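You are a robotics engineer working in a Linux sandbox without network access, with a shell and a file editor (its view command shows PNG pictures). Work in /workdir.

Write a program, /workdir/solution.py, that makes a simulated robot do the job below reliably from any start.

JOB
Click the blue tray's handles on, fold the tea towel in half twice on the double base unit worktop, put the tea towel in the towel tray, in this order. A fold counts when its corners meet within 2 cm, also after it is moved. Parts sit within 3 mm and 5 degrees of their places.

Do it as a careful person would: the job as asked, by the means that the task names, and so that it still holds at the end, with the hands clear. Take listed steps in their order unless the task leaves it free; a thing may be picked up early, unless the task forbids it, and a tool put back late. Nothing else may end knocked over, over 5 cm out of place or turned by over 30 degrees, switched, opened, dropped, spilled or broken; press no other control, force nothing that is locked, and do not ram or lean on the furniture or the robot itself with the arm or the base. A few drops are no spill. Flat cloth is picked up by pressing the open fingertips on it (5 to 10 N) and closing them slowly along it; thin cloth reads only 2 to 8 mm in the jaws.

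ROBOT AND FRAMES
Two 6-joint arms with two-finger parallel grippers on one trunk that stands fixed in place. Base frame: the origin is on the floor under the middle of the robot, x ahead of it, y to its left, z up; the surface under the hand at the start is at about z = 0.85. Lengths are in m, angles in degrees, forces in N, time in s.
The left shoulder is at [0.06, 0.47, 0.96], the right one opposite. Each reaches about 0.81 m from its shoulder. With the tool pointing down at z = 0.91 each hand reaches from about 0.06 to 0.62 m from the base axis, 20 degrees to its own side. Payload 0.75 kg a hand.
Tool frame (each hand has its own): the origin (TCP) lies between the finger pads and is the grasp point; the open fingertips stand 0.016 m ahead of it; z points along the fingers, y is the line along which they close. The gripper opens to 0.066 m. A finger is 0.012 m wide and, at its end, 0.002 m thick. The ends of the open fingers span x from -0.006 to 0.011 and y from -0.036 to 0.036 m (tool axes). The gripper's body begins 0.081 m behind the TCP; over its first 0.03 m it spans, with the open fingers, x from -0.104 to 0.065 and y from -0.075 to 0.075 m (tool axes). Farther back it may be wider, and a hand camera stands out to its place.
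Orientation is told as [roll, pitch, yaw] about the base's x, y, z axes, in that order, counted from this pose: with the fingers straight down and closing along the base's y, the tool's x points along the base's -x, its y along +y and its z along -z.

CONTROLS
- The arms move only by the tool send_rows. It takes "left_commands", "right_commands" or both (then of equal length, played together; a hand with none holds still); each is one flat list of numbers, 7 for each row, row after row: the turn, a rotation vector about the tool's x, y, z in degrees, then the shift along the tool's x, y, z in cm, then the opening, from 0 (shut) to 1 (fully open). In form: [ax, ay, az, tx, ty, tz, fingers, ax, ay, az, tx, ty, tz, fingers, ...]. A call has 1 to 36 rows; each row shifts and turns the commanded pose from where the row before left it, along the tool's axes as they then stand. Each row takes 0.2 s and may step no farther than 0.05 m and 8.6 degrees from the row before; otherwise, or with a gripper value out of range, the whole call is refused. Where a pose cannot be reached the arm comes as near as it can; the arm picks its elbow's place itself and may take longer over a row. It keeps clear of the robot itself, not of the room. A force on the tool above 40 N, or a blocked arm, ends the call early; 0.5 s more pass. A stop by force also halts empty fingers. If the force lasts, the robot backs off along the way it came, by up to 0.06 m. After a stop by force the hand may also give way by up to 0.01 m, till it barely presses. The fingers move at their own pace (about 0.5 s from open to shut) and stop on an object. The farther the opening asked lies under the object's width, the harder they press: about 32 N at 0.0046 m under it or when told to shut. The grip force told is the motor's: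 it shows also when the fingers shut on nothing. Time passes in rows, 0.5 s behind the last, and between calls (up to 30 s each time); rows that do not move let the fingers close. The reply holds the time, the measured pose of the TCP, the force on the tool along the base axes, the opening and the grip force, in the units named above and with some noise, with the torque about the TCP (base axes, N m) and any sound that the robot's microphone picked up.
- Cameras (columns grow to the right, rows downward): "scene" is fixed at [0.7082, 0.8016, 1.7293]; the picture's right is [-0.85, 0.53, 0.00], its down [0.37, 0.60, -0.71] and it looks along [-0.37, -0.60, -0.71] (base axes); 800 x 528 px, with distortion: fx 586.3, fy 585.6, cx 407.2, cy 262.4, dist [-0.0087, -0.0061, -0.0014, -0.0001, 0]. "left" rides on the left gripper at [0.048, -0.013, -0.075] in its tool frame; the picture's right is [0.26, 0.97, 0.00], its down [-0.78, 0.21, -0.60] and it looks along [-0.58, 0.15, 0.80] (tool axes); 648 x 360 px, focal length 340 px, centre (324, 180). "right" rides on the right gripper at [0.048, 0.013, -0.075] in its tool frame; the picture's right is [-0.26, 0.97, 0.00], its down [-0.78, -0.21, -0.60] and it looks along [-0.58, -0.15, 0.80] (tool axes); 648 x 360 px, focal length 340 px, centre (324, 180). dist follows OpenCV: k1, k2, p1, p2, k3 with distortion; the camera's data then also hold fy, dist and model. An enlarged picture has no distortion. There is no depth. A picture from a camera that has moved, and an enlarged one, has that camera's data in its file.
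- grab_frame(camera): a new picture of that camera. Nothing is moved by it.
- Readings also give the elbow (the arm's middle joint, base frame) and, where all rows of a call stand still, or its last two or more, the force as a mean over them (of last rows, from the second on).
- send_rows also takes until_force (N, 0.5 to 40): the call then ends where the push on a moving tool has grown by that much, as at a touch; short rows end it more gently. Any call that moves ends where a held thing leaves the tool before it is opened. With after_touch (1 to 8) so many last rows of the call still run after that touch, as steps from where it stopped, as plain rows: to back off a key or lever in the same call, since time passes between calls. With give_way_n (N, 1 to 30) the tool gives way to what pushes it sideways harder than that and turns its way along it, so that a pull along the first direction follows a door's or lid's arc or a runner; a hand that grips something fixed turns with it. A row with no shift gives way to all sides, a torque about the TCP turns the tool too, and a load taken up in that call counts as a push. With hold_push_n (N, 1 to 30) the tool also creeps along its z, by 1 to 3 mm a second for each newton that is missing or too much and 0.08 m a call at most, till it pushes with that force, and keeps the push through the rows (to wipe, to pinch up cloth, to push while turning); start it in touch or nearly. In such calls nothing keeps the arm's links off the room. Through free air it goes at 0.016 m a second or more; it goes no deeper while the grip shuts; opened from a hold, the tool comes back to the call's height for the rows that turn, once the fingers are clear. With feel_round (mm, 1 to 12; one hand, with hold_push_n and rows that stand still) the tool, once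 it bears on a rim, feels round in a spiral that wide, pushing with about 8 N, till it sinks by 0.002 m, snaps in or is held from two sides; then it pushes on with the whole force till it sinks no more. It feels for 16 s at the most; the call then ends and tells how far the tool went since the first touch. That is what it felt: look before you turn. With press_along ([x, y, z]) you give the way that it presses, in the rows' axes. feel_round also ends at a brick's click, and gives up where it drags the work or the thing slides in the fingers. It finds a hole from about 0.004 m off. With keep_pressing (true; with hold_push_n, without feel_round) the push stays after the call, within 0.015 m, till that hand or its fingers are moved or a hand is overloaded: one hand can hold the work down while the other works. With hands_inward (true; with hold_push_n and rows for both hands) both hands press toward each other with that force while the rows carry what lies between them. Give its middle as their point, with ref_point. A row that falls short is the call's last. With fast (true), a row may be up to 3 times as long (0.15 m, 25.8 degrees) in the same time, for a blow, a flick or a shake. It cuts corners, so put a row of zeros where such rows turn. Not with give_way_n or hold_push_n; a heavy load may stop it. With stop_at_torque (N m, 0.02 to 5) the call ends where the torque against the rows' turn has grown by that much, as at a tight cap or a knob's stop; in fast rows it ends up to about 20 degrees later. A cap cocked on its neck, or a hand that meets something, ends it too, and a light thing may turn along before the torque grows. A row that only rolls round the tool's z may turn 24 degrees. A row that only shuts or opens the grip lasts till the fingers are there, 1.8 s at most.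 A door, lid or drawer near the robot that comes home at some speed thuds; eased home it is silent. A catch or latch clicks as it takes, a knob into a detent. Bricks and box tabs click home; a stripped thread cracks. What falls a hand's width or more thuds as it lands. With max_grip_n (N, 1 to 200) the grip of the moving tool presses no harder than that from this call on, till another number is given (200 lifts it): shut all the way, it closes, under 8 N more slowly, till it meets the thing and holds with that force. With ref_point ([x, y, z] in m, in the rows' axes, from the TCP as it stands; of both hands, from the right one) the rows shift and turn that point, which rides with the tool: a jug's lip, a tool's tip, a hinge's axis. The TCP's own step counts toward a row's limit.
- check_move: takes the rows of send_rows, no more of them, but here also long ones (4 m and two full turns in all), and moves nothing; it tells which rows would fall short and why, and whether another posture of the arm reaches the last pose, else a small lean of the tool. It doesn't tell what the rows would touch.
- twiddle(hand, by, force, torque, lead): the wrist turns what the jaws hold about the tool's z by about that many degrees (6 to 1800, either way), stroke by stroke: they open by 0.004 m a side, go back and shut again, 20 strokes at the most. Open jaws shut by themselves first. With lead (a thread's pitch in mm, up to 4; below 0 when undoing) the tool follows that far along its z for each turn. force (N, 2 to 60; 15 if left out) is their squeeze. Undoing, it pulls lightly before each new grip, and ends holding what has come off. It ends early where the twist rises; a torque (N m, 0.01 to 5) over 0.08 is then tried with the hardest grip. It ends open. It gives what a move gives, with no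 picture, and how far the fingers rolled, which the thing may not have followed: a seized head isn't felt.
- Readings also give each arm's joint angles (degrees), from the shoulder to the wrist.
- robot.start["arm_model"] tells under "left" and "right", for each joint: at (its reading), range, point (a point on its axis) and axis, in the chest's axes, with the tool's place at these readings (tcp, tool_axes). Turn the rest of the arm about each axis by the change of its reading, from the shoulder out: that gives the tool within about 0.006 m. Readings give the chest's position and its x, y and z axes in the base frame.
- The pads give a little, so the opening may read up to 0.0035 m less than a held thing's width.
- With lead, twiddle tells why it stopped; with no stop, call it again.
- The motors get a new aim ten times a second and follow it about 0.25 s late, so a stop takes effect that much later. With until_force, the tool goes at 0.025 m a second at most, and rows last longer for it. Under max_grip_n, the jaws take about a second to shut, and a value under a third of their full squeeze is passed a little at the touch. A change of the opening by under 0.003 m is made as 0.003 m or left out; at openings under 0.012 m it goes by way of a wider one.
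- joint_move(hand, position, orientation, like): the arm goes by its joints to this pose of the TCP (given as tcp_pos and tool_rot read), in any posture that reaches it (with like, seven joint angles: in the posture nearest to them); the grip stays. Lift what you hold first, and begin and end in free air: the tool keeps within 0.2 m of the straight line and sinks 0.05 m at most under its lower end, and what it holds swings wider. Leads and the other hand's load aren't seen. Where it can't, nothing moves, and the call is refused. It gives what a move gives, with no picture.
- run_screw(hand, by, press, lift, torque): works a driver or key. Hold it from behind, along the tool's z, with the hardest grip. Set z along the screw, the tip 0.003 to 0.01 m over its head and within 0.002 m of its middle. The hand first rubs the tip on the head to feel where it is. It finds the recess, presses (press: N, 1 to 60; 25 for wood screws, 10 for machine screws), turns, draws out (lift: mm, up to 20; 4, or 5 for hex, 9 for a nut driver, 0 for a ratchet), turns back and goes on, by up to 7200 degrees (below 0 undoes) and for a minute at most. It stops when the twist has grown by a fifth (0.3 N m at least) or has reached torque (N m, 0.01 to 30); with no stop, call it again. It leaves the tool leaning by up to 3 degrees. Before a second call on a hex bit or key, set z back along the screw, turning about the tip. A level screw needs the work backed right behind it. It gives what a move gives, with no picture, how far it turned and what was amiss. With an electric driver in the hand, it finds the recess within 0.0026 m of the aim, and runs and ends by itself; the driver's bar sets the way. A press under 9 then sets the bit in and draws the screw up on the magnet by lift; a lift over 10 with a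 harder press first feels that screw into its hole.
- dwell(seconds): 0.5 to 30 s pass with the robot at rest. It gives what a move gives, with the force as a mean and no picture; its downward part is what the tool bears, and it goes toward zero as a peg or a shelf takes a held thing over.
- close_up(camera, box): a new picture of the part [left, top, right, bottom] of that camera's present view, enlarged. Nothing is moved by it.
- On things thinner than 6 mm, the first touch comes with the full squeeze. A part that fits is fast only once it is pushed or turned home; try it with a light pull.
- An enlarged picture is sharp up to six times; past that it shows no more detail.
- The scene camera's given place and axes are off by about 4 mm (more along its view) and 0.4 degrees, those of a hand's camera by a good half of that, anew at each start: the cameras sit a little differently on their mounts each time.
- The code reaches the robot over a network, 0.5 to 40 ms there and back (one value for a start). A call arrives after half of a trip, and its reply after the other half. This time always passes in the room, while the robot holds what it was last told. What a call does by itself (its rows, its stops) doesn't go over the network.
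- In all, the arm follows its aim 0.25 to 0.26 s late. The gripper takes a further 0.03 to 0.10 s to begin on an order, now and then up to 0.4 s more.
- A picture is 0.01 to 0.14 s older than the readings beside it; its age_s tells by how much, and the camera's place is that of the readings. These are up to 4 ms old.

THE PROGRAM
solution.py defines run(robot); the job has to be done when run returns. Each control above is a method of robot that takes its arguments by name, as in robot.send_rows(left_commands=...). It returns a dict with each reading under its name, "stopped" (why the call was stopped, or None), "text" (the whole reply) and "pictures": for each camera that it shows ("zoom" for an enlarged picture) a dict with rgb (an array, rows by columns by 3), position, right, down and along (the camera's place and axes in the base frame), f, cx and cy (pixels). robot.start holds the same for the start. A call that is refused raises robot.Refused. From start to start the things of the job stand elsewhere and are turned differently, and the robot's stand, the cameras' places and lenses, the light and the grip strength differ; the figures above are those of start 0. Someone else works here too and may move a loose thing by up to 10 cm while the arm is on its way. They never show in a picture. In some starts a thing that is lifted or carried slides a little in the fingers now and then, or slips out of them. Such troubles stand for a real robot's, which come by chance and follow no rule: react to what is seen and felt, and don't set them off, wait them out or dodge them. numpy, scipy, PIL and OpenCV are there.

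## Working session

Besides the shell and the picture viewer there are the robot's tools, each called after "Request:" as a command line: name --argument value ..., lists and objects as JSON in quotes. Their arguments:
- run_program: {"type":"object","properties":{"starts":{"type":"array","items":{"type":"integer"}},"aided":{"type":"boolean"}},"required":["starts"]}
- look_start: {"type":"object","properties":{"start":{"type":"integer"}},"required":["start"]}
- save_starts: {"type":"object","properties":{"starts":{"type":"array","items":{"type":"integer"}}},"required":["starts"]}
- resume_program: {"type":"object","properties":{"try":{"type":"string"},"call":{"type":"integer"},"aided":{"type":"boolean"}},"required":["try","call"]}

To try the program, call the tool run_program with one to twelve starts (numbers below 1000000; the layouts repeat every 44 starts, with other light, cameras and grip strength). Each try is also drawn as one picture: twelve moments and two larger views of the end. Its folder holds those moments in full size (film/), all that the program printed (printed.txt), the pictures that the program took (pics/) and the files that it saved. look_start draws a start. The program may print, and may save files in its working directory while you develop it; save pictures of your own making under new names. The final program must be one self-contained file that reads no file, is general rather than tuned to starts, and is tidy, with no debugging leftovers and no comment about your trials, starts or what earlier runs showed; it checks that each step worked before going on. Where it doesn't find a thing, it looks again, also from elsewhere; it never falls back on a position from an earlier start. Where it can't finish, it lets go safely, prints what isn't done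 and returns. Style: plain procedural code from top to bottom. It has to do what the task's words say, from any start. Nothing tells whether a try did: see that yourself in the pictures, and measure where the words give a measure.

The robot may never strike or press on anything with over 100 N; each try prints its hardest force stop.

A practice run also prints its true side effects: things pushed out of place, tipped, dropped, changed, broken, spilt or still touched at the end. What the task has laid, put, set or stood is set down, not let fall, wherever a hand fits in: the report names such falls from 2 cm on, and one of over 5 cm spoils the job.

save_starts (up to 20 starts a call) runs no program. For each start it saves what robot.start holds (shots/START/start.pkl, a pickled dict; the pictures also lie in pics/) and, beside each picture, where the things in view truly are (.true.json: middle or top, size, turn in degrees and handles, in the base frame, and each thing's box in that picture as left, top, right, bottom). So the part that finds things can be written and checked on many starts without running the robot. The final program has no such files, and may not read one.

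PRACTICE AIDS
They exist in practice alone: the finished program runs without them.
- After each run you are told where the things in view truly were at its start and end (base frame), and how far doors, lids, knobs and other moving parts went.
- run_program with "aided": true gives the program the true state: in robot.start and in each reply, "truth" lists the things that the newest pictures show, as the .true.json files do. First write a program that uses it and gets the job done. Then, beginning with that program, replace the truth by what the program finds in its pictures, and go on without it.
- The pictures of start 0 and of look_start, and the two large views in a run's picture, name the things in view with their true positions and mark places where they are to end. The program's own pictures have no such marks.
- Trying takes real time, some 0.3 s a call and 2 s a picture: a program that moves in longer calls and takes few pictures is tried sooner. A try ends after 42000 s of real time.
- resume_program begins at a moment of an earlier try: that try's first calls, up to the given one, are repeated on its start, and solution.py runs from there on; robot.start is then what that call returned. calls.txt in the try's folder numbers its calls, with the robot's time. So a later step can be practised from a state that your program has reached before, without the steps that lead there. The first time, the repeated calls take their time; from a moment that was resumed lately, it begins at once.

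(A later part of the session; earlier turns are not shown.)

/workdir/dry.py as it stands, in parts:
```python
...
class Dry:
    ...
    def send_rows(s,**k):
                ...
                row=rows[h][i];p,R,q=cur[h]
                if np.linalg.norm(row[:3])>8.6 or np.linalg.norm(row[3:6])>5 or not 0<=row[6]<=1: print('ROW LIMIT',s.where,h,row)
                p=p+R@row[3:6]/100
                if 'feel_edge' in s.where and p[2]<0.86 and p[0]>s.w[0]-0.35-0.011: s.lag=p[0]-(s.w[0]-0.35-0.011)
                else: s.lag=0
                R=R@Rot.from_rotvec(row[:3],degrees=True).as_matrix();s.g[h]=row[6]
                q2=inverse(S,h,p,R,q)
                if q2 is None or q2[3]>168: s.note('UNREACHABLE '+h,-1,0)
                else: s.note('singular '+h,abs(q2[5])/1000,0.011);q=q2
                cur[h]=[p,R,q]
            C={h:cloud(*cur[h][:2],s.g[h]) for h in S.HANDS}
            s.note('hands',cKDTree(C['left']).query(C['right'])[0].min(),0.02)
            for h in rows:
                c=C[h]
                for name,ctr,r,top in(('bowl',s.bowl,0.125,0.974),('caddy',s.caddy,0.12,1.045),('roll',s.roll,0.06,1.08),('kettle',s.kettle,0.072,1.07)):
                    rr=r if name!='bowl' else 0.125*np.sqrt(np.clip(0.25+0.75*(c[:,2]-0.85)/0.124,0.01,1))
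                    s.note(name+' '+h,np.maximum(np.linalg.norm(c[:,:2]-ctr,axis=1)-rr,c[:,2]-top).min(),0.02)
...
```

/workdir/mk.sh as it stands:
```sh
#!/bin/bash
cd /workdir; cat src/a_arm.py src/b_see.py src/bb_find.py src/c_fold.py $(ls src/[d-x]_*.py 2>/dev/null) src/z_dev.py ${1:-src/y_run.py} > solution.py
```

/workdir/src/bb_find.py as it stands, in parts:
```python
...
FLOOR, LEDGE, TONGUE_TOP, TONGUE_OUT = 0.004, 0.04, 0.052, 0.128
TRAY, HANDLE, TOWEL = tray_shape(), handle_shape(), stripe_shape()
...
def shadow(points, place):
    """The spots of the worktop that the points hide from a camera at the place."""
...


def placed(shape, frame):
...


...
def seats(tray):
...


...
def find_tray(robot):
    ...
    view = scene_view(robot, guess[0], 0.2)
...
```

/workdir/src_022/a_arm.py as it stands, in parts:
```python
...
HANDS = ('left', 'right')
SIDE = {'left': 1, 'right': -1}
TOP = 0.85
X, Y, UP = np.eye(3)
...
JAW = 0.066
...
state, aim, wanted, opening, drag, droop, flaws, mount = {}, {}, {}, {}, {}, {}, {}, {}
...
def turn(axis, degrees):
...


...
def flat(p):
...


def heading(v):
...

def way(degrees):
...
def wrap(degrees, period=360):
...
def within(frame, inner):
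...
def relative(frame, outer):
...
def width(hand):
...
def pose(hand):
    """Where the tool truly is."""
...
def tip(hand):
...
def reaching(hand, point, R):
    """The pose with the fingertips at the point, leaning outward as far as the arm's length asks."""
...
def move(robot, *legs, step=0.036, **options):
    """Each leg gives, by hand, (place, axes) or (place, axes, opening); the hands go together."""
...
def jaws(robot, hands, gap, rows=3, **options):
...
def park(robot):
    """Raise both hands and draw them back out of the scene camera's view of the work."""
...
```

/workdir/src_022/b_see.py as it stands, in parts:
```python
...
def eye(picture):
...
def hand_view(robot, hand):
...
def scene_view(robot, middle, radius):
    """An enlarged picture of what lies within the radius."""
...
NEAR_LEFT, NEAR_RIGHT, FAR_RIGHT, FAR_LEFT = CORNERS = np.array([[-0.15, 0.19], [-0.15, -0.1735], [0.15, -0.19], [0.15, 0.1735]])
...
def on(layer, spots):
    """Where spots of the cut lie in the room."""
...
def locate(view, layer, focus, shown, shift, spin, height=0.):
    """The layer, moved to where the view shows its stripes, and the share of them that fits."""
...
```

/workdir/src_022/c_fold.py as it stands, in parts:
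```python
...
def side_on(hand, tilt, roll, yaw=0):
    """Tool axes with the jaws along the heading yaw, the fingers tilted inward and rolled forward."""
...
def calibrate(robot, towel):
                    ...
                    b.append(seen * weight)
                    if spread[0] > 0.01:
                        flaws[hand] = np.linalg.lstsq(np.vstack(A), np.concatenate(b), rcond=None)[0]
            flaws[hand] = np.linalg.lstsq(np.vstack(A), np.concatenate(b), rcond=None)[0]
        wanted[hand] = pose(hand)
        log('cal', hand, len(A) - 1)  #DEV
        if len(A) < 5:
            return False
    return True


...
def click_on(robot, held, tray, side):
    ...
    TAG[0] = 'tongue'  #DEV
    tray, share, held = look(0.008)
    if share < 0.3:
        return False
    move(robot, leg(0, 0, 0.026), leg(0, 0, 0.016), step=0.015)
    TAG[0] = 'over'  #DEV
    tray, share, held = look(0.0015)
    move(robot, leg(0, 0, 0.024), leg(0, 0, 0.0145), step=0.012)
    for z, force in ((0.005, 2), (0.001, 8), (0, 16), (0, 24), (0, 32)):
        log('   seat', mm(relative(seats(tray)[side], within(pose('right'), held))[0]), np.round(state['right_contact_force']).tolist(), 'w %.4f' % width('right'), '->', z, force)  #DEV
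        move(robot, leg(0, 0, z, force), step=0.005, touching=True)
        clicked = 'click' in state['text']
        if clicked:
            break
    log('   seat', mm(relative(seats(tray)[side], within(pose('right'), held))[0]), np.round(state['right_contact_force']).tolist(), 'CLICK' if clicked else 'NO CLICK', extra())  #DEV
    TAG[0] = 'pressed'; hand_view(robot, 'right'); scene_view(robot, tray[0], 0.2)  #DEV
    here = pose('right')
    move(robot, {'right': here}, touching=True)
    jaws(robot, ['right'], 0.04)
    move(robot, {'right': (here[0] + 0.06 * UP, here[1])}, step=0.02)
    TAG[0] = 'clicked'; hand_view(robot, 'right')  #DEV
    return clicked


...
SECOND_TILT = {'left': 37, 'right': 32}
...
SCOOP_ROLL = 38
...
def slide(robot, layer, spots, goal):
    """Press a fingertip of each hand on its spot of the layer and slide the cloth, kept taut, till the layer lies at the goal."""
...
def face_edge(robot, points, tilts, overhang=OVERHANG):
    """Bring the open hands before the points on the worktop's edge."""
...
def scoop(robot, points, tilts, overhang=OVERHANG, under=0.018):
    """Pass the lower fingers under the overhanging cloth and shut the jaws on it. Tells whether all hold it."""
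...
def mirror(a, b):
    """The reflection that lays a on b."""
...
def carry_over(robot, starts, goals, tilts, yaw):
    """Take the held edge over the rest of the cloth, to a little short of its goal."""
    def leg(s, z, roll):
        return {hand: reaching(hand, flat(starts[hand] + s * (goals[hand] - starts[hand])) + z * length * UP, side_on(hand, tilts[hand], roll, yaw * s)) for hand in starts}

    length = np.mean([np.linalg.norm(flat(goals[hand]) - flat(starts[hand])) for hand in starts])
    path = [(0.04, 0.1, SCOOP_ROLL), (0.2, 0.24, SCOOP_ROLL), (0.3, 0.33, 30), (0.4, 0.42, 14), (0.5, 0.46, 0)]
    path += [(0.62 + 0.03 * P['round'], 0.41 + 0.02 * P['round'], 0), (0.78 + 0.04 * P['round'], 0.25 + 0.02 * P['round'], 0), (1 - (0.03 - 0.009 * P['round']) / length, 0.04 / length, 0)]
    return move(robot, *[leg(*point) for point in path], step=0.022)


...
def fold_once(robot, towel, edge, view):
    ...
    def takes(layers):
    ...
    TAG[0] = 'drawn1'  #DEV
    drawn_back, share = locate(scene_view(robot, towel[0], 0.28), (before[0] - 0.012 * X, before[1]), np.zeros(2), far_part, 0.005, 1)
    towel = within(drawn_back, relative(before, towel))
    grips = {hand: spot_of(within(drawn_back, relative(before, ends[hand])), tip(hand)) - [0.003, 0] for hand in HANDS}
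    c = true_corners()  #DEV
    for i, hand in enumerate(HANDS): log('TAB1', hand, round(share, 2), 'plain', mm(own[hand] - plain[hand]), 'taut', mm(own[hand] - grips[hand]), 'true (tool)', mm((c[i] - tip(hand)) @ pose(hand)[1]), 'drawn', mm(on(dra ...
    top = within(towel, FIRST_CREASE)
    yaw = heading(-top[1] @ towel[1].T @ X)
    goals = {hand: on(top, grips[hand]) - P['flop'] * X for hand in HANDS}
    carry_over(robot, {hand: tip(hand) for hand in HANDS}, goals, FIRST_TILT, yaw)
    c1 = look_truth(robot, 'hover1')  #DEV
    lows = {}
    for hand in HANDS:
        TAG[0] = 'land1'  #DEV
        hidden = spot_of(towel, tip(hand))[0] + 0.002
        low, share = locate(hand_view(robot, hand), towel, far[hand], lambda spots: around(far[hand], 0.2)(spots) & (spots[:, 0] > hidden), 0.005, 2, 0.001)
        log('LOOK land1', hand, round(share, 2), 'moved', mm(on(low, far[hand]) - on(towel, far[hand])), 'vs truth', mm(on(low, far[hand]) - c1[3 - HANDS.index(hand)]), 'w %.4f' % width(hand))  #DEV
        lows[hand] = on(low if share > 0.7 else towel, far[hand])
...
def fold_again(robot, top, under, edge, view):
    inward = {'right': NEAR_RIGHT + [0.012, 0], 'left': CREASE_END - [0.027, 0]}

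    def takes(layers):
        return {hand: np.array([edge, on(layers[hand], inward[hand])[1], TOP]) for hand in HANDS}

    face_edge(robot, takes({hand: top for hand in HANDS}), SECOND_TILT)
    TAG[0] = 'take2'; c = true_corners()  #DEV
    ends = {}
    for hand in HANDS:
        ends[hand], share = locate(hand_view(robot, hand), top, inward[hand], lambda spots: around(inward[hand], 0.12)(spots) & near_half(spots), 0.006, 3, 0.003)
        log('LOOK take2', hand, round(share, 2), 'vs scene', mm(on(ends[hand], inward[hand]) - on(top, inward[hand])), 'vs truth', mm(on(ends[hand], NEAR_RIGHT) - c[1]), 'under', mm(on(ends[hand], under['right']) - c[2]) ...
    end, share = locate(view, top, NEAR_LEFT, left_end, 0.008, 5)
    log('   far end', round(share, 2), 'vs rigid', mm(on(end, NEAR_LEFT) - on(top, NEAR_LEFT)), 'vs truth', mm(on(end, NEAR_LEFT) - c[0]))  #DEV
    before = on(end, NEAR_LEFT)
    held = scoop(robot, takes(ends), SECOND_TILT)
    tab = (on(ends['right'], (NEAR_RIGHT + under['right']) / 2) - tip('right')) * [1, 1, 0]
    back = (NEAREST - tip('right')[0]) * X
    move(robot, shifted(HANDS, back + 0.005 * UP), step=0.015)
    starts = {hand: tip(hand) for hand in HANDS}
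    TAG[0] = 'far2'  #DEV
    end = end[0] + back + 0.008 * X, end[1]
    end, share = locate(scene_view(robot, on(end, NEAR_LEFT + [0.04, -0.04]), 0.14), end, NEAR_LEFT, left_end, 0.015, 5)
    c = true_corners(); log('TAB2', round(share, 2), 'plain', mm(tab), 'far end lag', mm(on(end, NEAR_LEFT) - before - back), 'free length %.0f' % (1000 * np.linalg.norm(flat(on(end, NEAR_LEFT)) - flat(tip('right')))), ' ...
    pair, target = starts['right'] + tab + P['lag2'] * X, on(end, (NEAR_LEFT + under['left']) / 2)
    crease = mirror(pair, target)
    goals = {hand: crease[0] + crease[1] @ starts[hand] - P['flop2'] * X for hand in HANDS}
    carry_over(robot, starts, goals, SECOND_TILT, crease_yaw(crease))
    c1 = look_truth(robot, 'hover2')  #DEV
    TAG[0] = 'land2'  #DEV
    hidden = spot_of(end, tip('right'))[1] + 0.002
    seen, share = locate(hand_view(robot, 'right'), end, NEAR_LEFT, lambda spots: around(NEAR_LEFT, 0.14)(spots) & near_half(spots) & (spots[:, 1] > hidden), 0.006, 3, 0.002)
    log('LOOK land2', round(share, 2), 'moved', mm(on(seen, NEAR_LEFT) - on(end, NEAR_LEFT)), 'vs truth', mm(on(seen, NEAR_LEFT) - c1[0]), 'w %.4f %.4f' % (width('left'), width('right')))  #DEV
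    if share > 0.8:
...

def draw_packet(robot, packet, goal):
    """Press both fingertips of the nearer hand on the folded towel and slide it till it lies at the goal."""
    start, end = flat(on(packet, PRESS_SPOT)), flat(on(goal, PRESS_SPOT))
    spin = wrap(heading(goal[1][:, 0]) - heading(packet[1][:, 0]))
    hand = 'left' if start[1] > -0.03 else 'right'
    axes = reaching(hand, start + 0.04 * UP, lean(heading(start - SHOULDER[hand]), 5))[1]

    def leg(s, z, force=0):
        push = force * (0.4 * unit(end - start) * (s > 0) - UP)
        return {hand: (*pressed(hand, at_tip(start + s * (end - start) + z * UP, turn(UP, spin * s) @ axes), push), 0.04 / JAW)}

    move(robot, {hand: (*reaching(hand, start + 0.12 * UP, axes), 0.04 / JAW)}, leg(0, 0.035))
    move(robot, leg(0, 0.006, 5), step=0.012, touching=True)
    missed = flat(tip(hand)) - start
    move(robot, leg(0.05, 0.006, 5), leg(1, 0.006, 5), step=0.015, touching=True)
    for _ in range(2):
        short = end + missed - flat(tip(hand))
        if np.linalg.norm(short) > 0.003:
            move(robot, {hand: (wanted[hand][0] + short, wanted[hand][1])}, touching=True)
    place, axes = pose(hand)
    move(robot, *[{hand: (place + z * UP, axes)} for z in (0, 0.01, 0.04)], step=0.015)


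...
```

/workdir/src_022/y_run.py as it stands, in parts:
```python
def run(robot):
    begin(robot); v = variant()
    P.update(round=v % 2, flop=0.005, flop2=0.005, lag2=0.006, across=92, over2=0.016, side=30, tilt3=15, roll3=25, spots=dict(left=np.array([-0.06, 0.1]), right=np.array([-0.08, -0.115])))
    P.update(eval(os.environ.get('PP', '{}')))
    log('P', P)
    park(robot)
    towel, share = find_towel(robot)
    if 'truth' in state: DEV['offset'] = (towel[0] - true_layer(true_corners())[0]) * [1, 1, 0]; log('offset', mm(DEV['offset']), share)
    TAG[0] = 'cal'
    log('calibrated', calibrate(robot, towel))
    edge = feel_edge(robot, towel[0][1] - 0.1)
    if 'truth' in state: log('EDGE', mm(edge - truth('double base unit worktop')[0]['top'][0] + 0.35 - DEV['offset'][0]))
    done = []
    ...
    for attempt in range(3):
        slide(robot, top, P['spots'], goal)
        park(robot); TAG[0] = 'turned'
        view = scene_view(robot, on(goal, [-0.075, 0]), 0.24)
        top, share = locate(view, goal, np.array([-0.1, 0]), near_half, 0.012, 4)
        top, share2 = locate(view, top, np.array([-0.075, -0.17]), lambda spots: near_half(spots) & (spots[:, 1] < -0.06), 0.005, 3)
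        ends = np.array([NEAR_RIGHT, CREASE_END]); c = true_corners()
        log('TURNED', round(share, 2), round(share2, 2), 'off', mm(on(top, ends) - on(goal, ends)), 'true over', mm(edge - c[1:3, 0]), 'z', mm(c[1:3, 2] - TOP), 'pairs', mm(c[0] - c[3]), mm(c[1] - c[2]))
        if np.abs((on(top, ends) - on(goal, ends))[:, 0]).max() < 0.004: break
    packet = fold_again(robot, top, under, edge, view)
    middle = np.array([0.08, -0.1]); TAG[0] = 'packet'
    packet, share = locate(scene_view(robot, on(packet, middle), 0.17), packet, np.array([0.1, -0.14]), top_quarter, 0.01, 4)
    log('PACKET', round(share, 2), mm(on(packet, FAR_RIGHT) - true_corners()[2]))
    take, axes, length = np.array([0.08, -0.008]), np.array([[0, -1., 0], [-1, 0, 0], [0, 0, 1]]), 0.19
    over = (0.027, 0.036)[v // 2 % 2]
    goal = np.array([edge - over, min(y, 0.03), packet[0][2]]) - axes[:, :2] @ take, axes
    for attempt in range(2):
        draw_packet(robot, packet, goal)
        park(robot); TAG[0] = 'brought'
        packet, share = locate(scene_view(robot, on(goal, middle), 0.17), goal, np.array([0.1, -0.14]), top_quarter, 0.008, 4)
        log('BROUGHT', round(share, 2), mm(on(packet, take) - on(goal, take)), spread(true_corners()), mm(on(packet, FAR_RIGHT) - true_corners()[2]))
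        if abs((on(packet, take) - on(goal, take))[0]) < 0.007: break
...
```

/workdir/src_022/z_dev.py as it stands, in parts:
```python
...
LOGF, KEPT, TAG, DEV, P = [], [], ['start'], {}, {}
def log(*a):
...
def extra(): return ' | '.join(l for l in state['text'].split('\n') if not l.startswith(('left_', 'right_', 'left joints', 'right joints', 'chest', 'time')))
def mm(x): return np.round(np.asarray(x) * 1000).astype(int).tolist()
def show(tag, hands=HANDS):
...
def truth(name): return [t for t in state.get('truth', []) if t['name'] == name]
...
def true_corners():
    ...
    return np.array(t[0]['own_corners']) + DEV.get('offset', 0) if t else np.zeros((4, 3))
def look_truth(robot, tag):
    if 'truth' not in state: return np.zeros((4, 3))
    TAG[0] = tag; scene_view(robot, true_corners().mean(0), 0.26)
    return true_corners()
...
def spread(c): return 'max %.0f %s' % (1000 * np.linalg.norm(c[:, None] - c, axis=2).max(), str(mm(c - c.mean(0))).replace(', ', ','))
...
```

```bash
cd /workdir && python3 - <<'E'
p='src/c_fold.py';s=open(p).read()
a=s.index("    for z, force in ((0.005, 2)");b=s.index("    here = pose('right')\n    move(robot, {'right': here}, touching=True)")
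s=s[:a]+'''    for ramp in P['ramps']:
        for z, force in ramp:
            move(robot, leg(0, 0, z, force), step=0.005, touching=True)
            log('   seat', z, force, '->', np.round(1000 * relative(seats(tray)[side], within(pose('right'), held))[0], 1), np.round(state['right_contact_force']).tolist(), extra())  #DEV
        here = pose('right')
        move(robot, {'right': here}, touching=True)
        TAG[0] = 'pressed'; hand_view(robot, 'right'); t0 = dev_tray(robot, tray)  #DEV
        move(robot, {'right': (here[0] + 0.01 * UP, here[1])}, step=0.005, touching=True)
        TAG[0] = 'pulled'; hand_view(robot, 'right'); log('PULL', mm(pose('right')[0] - here[0]), np.round(state['right_contact_force']).tolist(), t0, '->', dev_tray(robot, tray))  #DEV
        move(robot, {'right': here}, step=0.005, touching=True)
'''+s[b:].replace("    here = pose('right')\n    move(robot, {'right': here}, touching=True)\n","",1)
s=s.replace("    TAG[0] = 'clicked'; hand_view(robot, 'right')  #DEV\n    return clicked","    return True")
# fold 1 variants
s=s.replace("    goals = {hand: on(top, grips[hand]) - P['flop'] * X for hand in HANDS}\n","    goals = {hand: on(top, grips[hand]) - P['flop'] * X + P['glide'] * (on(towel, far[hand]) - on(top, own[hand])) + P['apart'] * SIDE[hand] * Y for hand in HANDS}\n")
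s=s.replace("""(0.2, 0.24, SCOOP_ROLL), (0.3, 0.33, 30), (0.4, 0.42, 14), (0.5, 0.46, 0)]
    path += [(0.62 + 0.03 * P['round'], 0.41 + 0.02 * P['round'], 0), (0.78 + 0.04 * P['round'], 0.25 + 0.02 * P['round'], 0), (1 - (0.03 - 0.009 * P['round']) / length, 0.04 / length, 0)]""",
"""(0.2, 0.24, P['rolls'][0]), (0.3, 0.33, P['rolls'][1]), (0.4, 0.42, P['rolls'][2]), (0.5, 0.46, 0)]
    path += [(0.65, 0.43, 0), (0.82, 0.27, 0), (1 - 0.021 / length, 0.04 / length, 0)]""")
s=s.replace("(0.04, 0.1, SCOOP_ROLL)","(0.04, 0.1, P['roll0'])")
s=s.replace("on(end, (NEAR_LEFT + under['left']) / 2)\n    crease = mirror(pair, target)","on(end, (NEAR_LEFT + under['left']) / 2)\n    crease = mirror(pair, target + P['bias2'] * Y)")
s=s.replace("face_edge(robot, takes({hand: top for hand in HANDS}), SECOND_TILT)","face_edge(robot, takes({hand: top for hand in HANDS}), SECOND_TILT, 0.015)").replace("scoop(robot, takes(ends), SECOND_TILT)","scoop(robot, takes(ends), SECOND_TILT, 0.015)")
a=s.index("def draw_packet(")
s=s[:a]+'''PACKET_MIDDLE, PACKET_CORNER = np.array([0.075, -0.095]), np.array([0.146, -0.185])


def packet_goal(packet, point, pointing):
    """The packet with its middle at the point and its loose corners toward the heading."""
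    axes = turn(UP, pointing - heading(packet[1][:, :2] @ PACKET_CORNER)) @ packet[1]
    return np.r_[point[:2], packet[0][2]] - axes[:, :2] @ PACKET_MIDDLE, axes


def packet_spots(packet, goal):
    """Two spots of the packet that stay left and right of each other on its way to the goal."""
    spin = wrap(heading(goal[1][:, 0]) - heading(packet[1][:, 0]))
    across = way(90 - spin / 2) @ packet[1][:, :2]
    across = across / np.max(np.abs(across) / [0.056, 0.072])
    return {hand: PACKET_MIDDLE + SIDE[hand] * across for hand in HANDS}


def lay_in_tray(robot, tray, tab):
    """Lower the hanging towel into the tray, drawing it back over the floor so that it lies flat."""
    yaw = wrap(heading(tray[1][:, P['side']]) - 38 - 7, 180) + 7
    length = 0.23 - tab
    far_end = tray[0] + 0.118 * way(yaw) + FLOOR * UP

    def leg(back, z, roll, gap=0):
        return {'right': (*reaching('right', far_end - (back + gap / 2) * way(yaw) + z * UP, side_on('right', P['tilt3'], roll, yaw)), gap / JAW)}

    start, roll = tip('right'), P['roll3']
    lifts = [reaching('right', start + [x, 0, z], side_on('right', P['tilt3'], r)) for x, z, r in ((0.02, 0.05, SCOOP_ROLL), (0.09, 0.15, 20), (0.13, length + 0.1, 0))]
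    move(robot, *[{'right': lift} for lift in lifts], step=0.025)
    look_truth(robot, 'hanging', tip('right') - 0.1 * UP); log('HANG', spread(true_corners()), 'tabs', mm((true_corners() - tip('right')) @ pose('right')[1][:, 2]), 'w %.4f' % width('right'))  #DEV
    move(robot, leg(0.015, length + 0.1, 0), step=0.025)
    move(robot, leg(0.008, length + 0.006, 0), step=0.015)
    look_truth(robot, 'dipped', tray[0] + 0.06 * UP)  #DEV
    move(robot, leg(0.04, length - 0.025, 0), leg(length / 2 + 0.02, length / 2 + 0.005, roll / 2), step=0.012)
    look_truth(robot, 'half', tray[0] + 0.03 * UP)  #DEV
    move(robot, leg(length - 0.016, 0.035, roll), leg(length - 0.003, 0.014, roll), step=0.012)
    show('laid', ['right']); look_truth(robot, 'laid', tray[0]); log('LAID', spread(true_corners()), mm(true_corners().mean(0) - tip('right')))  #DEV
    jaws(robot, ['right'], 0.018, 4)
    move(robot, leg(length + 0.015, 0.05, roll, 0.018), leg(length + 0.02, 0.11, roll, 0.018), step=0.012)
'''
open(p,'w').write(s)
p='src/z_dev.py';s=open(p).read()
s=s.replace("def look_truth(robot, tag):","def look_truth(robot, tag, at=None):").replace("TAG[0] = tag; scene_view(robot, true_corners().mean(0), 0.26)","TAG[0] = tag; scene_view(robot, true_corners().mean(0) if at is None else under_view(robot, at), 0.26 if at is None else 0.22)")
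s+='''def under_view(robot, at): return np.r_[shadow(at[None], eye(robot.start['pictures']['scene'])[0])[0], TOP]
def dev_tray(robot, tray):
    if 'truth' not in state: return ''
    scene_view(robot, tray[0], 0.2)
    return [(mm(t['centre'][2] - TOP), t['tilt']) for t in truth('towel tray') + truth('tray handle')]
'''
open(p,'w').write(s)
p='src/y_run.py';s=open(p).read()
a=s.index("    P.update(round");b=s.index("    P.update(eval")
s=s[:a]+'''    P.update(flop=0.008, flop2=0.004, lag2=0.006, bias2=-0.004, across=92, over2=0.012, tilt3=15, roll3=25, spots=dict(left=np.array([-0.06, 0.1]), right=np.array([-0.08, -0.115])))
    P.update(roll0=36, rolls=(24, 14, 6), side=v % 2, over3=(0.024, 0.03)[v // 2 % 2], glide=(0, 0.5, 1)[v % 3], apart=(0.002, 0)[v // 4 % 2])
    P['ramps'] = [[(0.005, 2), (0.002, 2)], [(0.001, 6), (0, 10), (0, 18), (0, 28)]][v % 2:]
'''+s[b:]
s=s.replace("    log('P', P)","    log('P', {k: P[k] for k in ('side', 'over3', 'glide', 'apart')})")
s=s.replace("if np.abs((on(top, ends) - on(goal, ends))[:, 0]).max() < 0.004: break","if np.abs((on(top, ends) - on(goal, ends))[:, 0]).max() < 0.0035: break")
a=s.index("    take, axes, length =")
s=s[:a]+'''    y = max(0, max(p[1] for p in placed(TRAY, tray)[0]) + 0.14)
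    over = P['over3']
    for attempt in range(4):
        if attempt == 0:
            goal = packet_goal(packet, [edge + 0.15, y + 0.01], -115)
        else:
            goal = packet_goal(packet, [edge - over + np.linalg.norm(PACKET_CORNER - PACKET_MIDDLE), y], 180)
        slide(robot, packet, packet_spots(packet, goal), goal)
        park(robot); TAG[0] = 'brought'
        packet, share = locate(scene_view(robot, on(goal, middle), 0.17), goal, np.array([0.1, -0.14]), top_quarter, 0.008, 5)
        log('BROUGHT', round(share, 2), mm(on(packet, PACKET_CORNER) - on(goal, PACKET_CORNER))[:2], round(wrap(heading(packet[1][:, 0]) - heading(goal[1][:, 0]))), spread(true_corners()), 'vs truth', mm(on(packet, FAR_RIGHT) - true_corners()[2]), 'over', mm(edge - true_corners()[:, 0]))
        if attempt and abs((on(packet, PACKET_CORNER) - on(goal, PACKET_CORNER))[0]) < 0.004: break
    TAG[0] = 'tray'; tray, share, view = find_tray(robot)
    points, tilts = {'right': np.array([edge, on(packet, PACKET_CORNER)[1], TOP])}, {'right': P['tilt3']}
    face_edge(robot, points, tilts, over + 0.002)
    TAG[0] = 'take3'
    seen, share = locate(hand_view(robot, 'right'), packet, PACKET_CORNER, top_quarter, 0.005, 3, 0.003)
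    log('LOOK take3', round(share, 2), 'vs scene', mm(on(seen, FAR_RIGHT) - on(packet, FAR_RIGHT)), 'vs truth', mm(on(seen, FAR_RIGHT) - true_corners()[2]))
    if share > 0.7: points['right'][1] = on(seen, PACKET_CORNER)[1]
    scoop(robot, points, tilts, over + 0.002, 0.021)
    look_truth(robot, 'held3'); log('HELD3', spread(true_corners()), mm((true_corners() - tip('right')) @ pose('right')[1]))
    lay_in_tray(robot, tray, over - 0.004)
    park(robot)
    c = look_truth(robot, 'end', tray[0]); log('END', spread(c), mm(relative(tray, (c.mean(0), np.eye(3)))[0]), truth('tea towel') and truth('tea towel')[0].get('lies_open'))
'''
open(p,'w').write(s)
E
sed -i "s/s.note('singular '+h,abs(q2\[5\])\/1000,0.011)/s.note('singular '+h,(abs(q2[5])-8)\/1000,0.011)/" dry.py; ./mk.sh; python3 dry.py 0 14 19 35 7 40 58 79
```

```text
-- 0 calls 124 t 222
    singular left 10 #87 fold_again/face_edge; singular left 10 #90 fold_again/scoop; singular left -1 #94 fold_again/carry_over; hands 1 #108 slide; tray right -12 #108 slide; hands 5 #105 park; tray right -7 #121 lay_in_tray
-- 14 calls 124 t 225
    tray right 11 #9 feel_edge; tray right -18 #103 slide; tray right 7 #75 fold_once/carry_over; tray right -1 #77 fold_once/lay_down; singular left 8 #87 fold_again/face_edge; singular left 10 #90 fold_again/scoop; singular left -3 #94 fold_again/carry_over; tray right 5 #96 fold_again/lay_down; hands 2 #101 slide; hands 5 #110 park; tray right -7 #122 lay_in_tray
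-- 19 calls 128 t 226
    singular left 6 #6 calibrate; tray right 8 #80 fold_once/lay_down; singular left 4 #91 fold_again/face_edge; singular right 10 #91 fold_again/face_edge; singular left 4 #94 fold_again/scoop; singular right 7 #94 fold_again/scoop; singular left 9 #97 fold_again; singular right 11 #97 fold_again; singular left 1 #98 fold_again/carry_over; tray right 3 #98 fold_again/carry_over; tray right 9 #101 fold_again/lay_down; hands 1 #110 slide; tray right -2 #107 slide; hands 5 #109 park; tray right -7 #125 lay_in_tray
-- 35 calls 124 t 224
    kettle right 3 #35 click_on; singular left 11 #87 fold_again/face_edge; singular left 10 #90 fold_again/scoop; singular left 1 #94 fold_again/carry_over; tray right 9 #96 fold_again/lay_down; hands 1 #108 slide; hands 5 #105 park; tray right -7 #121 lay_in_tray
-- 7 calls 128 t 223
    bowl left 10 #8 calibrate; bowl left 1 #79 fold_once/carry_over; bowl left -0 #80 fold_once/lay_down; tray right 11 #80 fold_once/lay_down; singular left 4 #91 fold_again/face_edge; singular right 10 #91 fold_again/face_edge; singular left 4 #94 fold_again/scoop; singular right 7 #94 fold_again/scoop; singular left 9 #97 fold_again; singular right 11 #97 fold_again; singular left 1 #98 fold_again/carry_over; bowl left 9 #102 fold_again/lay_down; hands 1 #110 slide; hands 5 #109 park; tray right -7 #125 lay_in_tray; UNREACHABLE right -1000 #125 lay_in_tray
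-- 40 calls 128 t 224
    bowl left 3 #79 fold_once/carry_over; bowl left 5 #80 fold_once/lay_down; singular left 4 #91 fold_again/face_edge; singular right 10 #91 fold_again/face_edge; singular left 4 #94 fold_again/scoop; singular right 7 #94 fold_again/scoop; singular left 9 #97 fold_again; singular right 11 #97 fold_again; singular left 1 #98 fold_again/carry_over; bowl left 9 #102 fold_again/lay_down; hands 1 #110 slide; hands 5 #109 park; tray right -7 #125 lay_in_tray; UNREACHABLE right -1000 #125 lay_in_tray; UNREACHABLE right -1000 #128 park
-- 58 calls 114 t 217
    tray right 11 #9 feel_edge; tray right -18 #93 slide; tray right 3 #65 fold_once/carry_over; tray right 2 #66 fold_once/lay_down; singular left 8 #77 fold_again/face_edge; singular left 10 #80 fold_again/scoop; singular left -3 #84 fold_again/carry_over; tray right 5 #86 fold_again/lay_down; hands 2 #91 slide; hands 5 #100 park
-- 79 calls 114 t 217
    kettle right 3 #30 click_on; singular left 11 #77 fold_again/face_edge; singular left 10 #80 fold_again/scoop; singular left 1 #84 fold_again/carry_over; tray right 9 #86 fold_again/lay_down; hands 1 #98 slide; hands 5 #95 park
```

```bash
cd /workdir && ls && wc -l src/*.py && cat src/a_arm.py
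```

```text
cal1.py
cal2.py
cal3.pkl
cal3.py
cal4.py
cal5.py
clr.py
dev.py
dry.py
dry2.py
exp.py
exp016.py
exp2.py
exph.py
f-01_start.jpg
fing.py
fr.py
fr2.py
fr3.py
head.py
ik.py
kp.py
lay.py
lg.sh
lib0.py
lib1.py
lib2.py
mk.sh
mont.py
ov1.py
pics
pj.py
rect.py
runs
see2.py
shots
solution.py
src
src_021
src_022
start0
stiff.py
summ.py
t_cal.py
t_e2.py
t_e3.py
t_edge.py
t_find.py
t_find2.py
t_h.py
t_h2.py
t_l2.py
t_land.py
t_tab.py
tab.py
tmpl.py
tmpl2.py
tmpl3.py
v
vis.py
  243 src/a_arm.py
  198 src/b_see.py
  218 src/bb_find.py
  408 src/c_fold.py
   89 src/y_run.py
   54 src/z_dev.py
 1210 total
import cv2
import numpy as np
from scipy.interpolate import CubicSpline
from scipy.ndimage import map_coordinates
from scipy.optimize import least_squares
from scipy.spatial.transform import Rotation as Rot

HANDS = ('left', 'right')
SIDE = {'left': 1, 'right': -1}
TOP = 0.85
X, Y, UP = np.eye(3)
DOWN = np.diag([-1., 1., -1.])
TIP = np.array([0.004, 0., 0.0155])
FINGER_EDGE = 0.0085
JAW = 0.066
SHOULDER = {'left': np.array([0.06, 0.47, 0.96]), 'right': np.array([0.06, -0.47, 0.96])}
REACH = 0.575
MOVING = [0, 1, 3, 4, 5, 6]
STIFF = np.array([200., 330., 250., 60., 80., 20.])
FRICTION = np.radians([0.18, 0.42, 0.38, 0.18, 0.22, 0.28])
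# How far the joints' zeros, the arm's foot and the tool may be from what the readings assume.
DOUBT = np.r_[np.radians([1, 0.8, 0.8, 2.2, 1.5, 2]), 0.012, 0.012, 0.003, 0.001, 0.001, 0.004, 0.005, 0.005, 0.005]

state, aim, wanted, opening, drag, droop, flaws, mount = {}, {}, {}, {}, {}, {}, {}, {}


# ---------------------------------------------------------------- geometry

def turn(axis, degrees):
    return Rot.from_rotvec(np.asarray(axis, float) * np.radians(degrees)).as_matrix()


def angle(A, B):
    return np.degrees(Rot.from_matrix(A.T @ B).magnitude())


def unit(v):
    v = v * [1, 1, 0]
    return v / np.linalg.norm(v)


def flat(p):
    return np.r_[p[:2], TOP]


def heading(v):
    return np.degrees(np.arctan2(v[1], v[0]))


def way(degrees):
    return turn(UP, degrees)[:, 0]


def wrap(degrees, period=360):
    return (degrees + period / 2) % period - period / 2


def lean(yaw, tilt):
    """Tool axes with level jaws, the fingers tilted from straight down toward the heading yaw."""
    return turn(UP, yaw) @ turn(Y, -tilt) @ DOWN


def twist(start, end):
    return np.r_[end[0] - start[0], Rot.from_matrix(end[1] @ start[1].T).as_rotvec()]


def twisted(start, by):
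    return start[0] + by[:3], Rot.from_rotvec(by[3:]).as_matrix() @ start[1]


def within(frame, inner):
    return frame[0] + frame[1] @ inner[0], frame[1] @ inner[1]


def relative(frame, outer):
    return frame[1].T @ (outer[0] - frame[0]), frame[1].T @ outer[1]


def inverse(frame):
    return relative(frame, (np.zeros(3), np.eye(3)))


def at_tip(point, R):
    return np.asarray(point, float) - R @ TIP, R


# ---------------------------------------------------------------- arms

def begin(robot):
    state.update(robot.start)
    for hand in HANDS:
        drag[hand], droop[hand], flaws[hand] = np.zeros(6), np.zeros(6), np.zeros(len(DOUBT))
        aim[hand] = wanted[hand] = reading(hand)
        opening[hand] = min(1., width(hand) / JAW + 0.01)
        mount[hand] = relative(reading(hand), eye(state['pictures'][hand]))


def width(hand):
    return state[hand + '_grip_width']


def joints(hand):
    return np.array(state[hand + '_joint angles'], float)


def reading(hand):
    return np.array(state[hand + '_tcp_pos']), Rot.from_euler('xyz', state[hand + '_tool_rot'], degrees=True).as_matrix() @ DOWN


def forward(hand, q):
    """The tool's pose as it would be read at these joint angles, and the Jacobian."""
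    model = state['arm_model'][hand]
    R, t, axes = np.eye(3), np.zeros(3), []
    for a, p, q0, qi in zip(np.array(model['axis']), np.array(model['point']), model['at'], q):
        if a.any():
            a = a / np.linalg.norm(a)
            axes.append((R @ a, R @ p + t))
            Ri = turn(a, qi - q0)
            t, R = t + R @ (p - Ri @ p), R @ Ri
    P = R @ model['tcp'] + t
    J = np.array([np.r_[np.cross(a, P - p), a] for a, p in axes]).T
    return (P + state['chest position'], R @ np.array(model['tool_axes']).T), J


def effects(read, J):
    """How each of the arm's flaws shifts and turns the tool."""
    return np.hstack([J, np.eye(6, 3), np.kron(np.eye(2), read[1])])


def pose(hand):
    """Where the tool truly is."""
    return twisted(reading(hand), effects(*forward(hand, joints(hand))) @ flaws[hand])


def tip(hand):
    p, R = pose(hand)
    return p + R @ TIP


def reaching(hand, point, R):
    """The pose with the fingertips at the point, leaning outward as far as the arm's length asks."""
    shoulder = SHOULDER[hand] + flaws[hand][6:9]
    axis = unit(np.cross(point - shoulder, UP))
    leaning = Rot.from_rotvec(np.outer(np.radians(np.arange(0, 60, 0.25)), axis)).as_matrix() @ R
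    fits = np.linalg.norm(point - (0.216 + flaws[hand][11]) * leaning[:, :, 2] - shoulder, axis=1) < REACH
    return at_tip(point, leaning[fits.argmax() if fits.any() else -1])


def follow(hand, q, goal):
    """The joint angles near q that truly put the tool at the goal, with the pose read there and the Jacobian."""
    q, weight = q.copy(), np.array([1, 1, 1, 0.2, 0.2, 0.2])
    for _ in range(30):
        read, J = forward(hand, q)
        miss, A = twist(twisted(read, effects(read, J) @ flaws[hand]), goal) * weight, J * weight[:, None]
        if np.linalg.norm(miss) < 3e-5:
            break
        step = np.linalg.solve(A.T @ A + 1e-4 * np.eye(6), A.T @ miss)
        q[MOVING] += np.degrees(step * min(1, 0.3 / np.abs(step).max()))
    return q, read, J


def pressed(hand, goal, force):
    """The goal that makes the soft arm press with this force."""
    J = forward(hand, joints(hand))[1]
    return twisted(goal, (J / STIFF) @ J[:3].T @ force)


def send(robot, aims, **options):
    """aims: for each hand one (place, axes, opening) a row. Tells whether all rows ran."""
    count = max(len(path) for path in aims.values())
    for first in range(0, count, 36):
        rows = {}
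        for hand, path in aims.items():
            rows[hand + '_commands'] = numbers = []
            for i in range(first, min(count, first + 36)):
                p, R, g = path[min(i, len(path) - 1)]
                shift, spin = relative(aim[hand], (p, R))
                numbers += [float(v) for v in np.r_[Rot.from_matrix(spin).as_rotvec(degrees=True), shift * 100, g]]
                aim[hand], opening[hand] = (p, R), g
        state.update(robot.send_rows(**rows, **options))
        if 'sound' in state['text'].lower() or 'click' in state['text'] or 'thud' in state['text']: log('   SOUND', extra())  #DEV
        if state['stopped'] or 'out of reach' in state['text']:
            log('   STOP', extra())  #DEV
            for hand in aims:
                aim[hand], wanted[hand] = reading(hand), pose(hand)
            return False
    return True


def rows_for(start, end, step, swing):
    return int(np.ceil(max(np.linalg.norm(end[0] - start[0]) / step, angle(start[1], end[1]) / swing, 1) - 1e-6))


def between(start, end, count):
    by = twist(start, end)
    return [(*twisted(start, by * s), start[2] + (end[2] - start[2]) * s) for s in np.arange(1, count + 1) / count]


def play(robot, paths, touching=False, **options):
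    """Take the hands along their paths, the aim leading by the joints' friction and the arm's droop."""
    aims = {}
    for hand, path in paths.items():
        q = follow(hand, joints(hand), wanted[hand] if touching else pose(hand))[0]
        aims[hand], last = [], aim[hand]
        for p, R, g in path:
            before = q
            q, read, J = follow(hand, q, (p, R))
            drag[hand] = np.clip(drag[hand] + (q - before)[MOVING] / 0.1, -1, 1)
            ahead = twisted(read, droop[hand] + J @ (FRICTION * drag[hand]))
            aims[hand] += between((*last, g), (*ahead, g), rows_for(last, ahead, 0.049, 8.5))
            last = ahead
        wanted[hand] = path[-1][:2]
    done = send(robot, aims, **options)
    if done and not touching:
        for hand in paths:
            droop[hand] = twist(reading(hand), aim[hand]) - forward(hand, joints(hand))[1] @ (FRICTION * drag[hand])
    return done


def move(robot, *legs, step=0.036, **options):
    """Each leg gives, by hand, (place, axes) or (place, axes, opening); the hands go together."""
    hands = [hand for hand in HANDS if any(hand in leg for leg in legs)]
    paths = {hand: [(*wanted[hand], opening[hand])] for hand in hands}
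    for leg in legs:
        ends = {hand: (*leg[hand], paths[hand][-1][2])[:3] if hand in leg else paths[hand][-1] for hand in hands}
        count = max(rows_for(paths[hand][-1], ends[hand], step, 6.8) for hand in hands)
        for hand in hands:
            paths[hand] += between(paths[hand][-1], ends[hand], count)
    return play(robot, {hand: path[1:] for hand, path in paths.items()}, **options)


def jaws(robot, hands, gap, rows=3, **options):
    return send(robot, {hand: [(*aim[hand], gap / JAW)] * rows for hand in hands}, **options)


def shifted(hands, by):
    return {hand: reaching(hand, wanted[hand][0] + wanted[hand][1] @ TIP + by, wanted[hand][1]) for hand in hands}


def park(robot):
    """Raise both hands and draw them back out of the scene camera's view of the work."""
    high = {hand: reaching(hand, np.r_[tip(hand)[:2], max(tip(hand)[2], TOP + 0.17)], wanted[hand][1]) for hand in HANDS}
    move(robot, high, {'left': at_tip([0.2, 0.27, 1.08], lean(-50, 0)), 'right': at_tip([0.22, -0.5, 1.1], lean(10, 0))})
```

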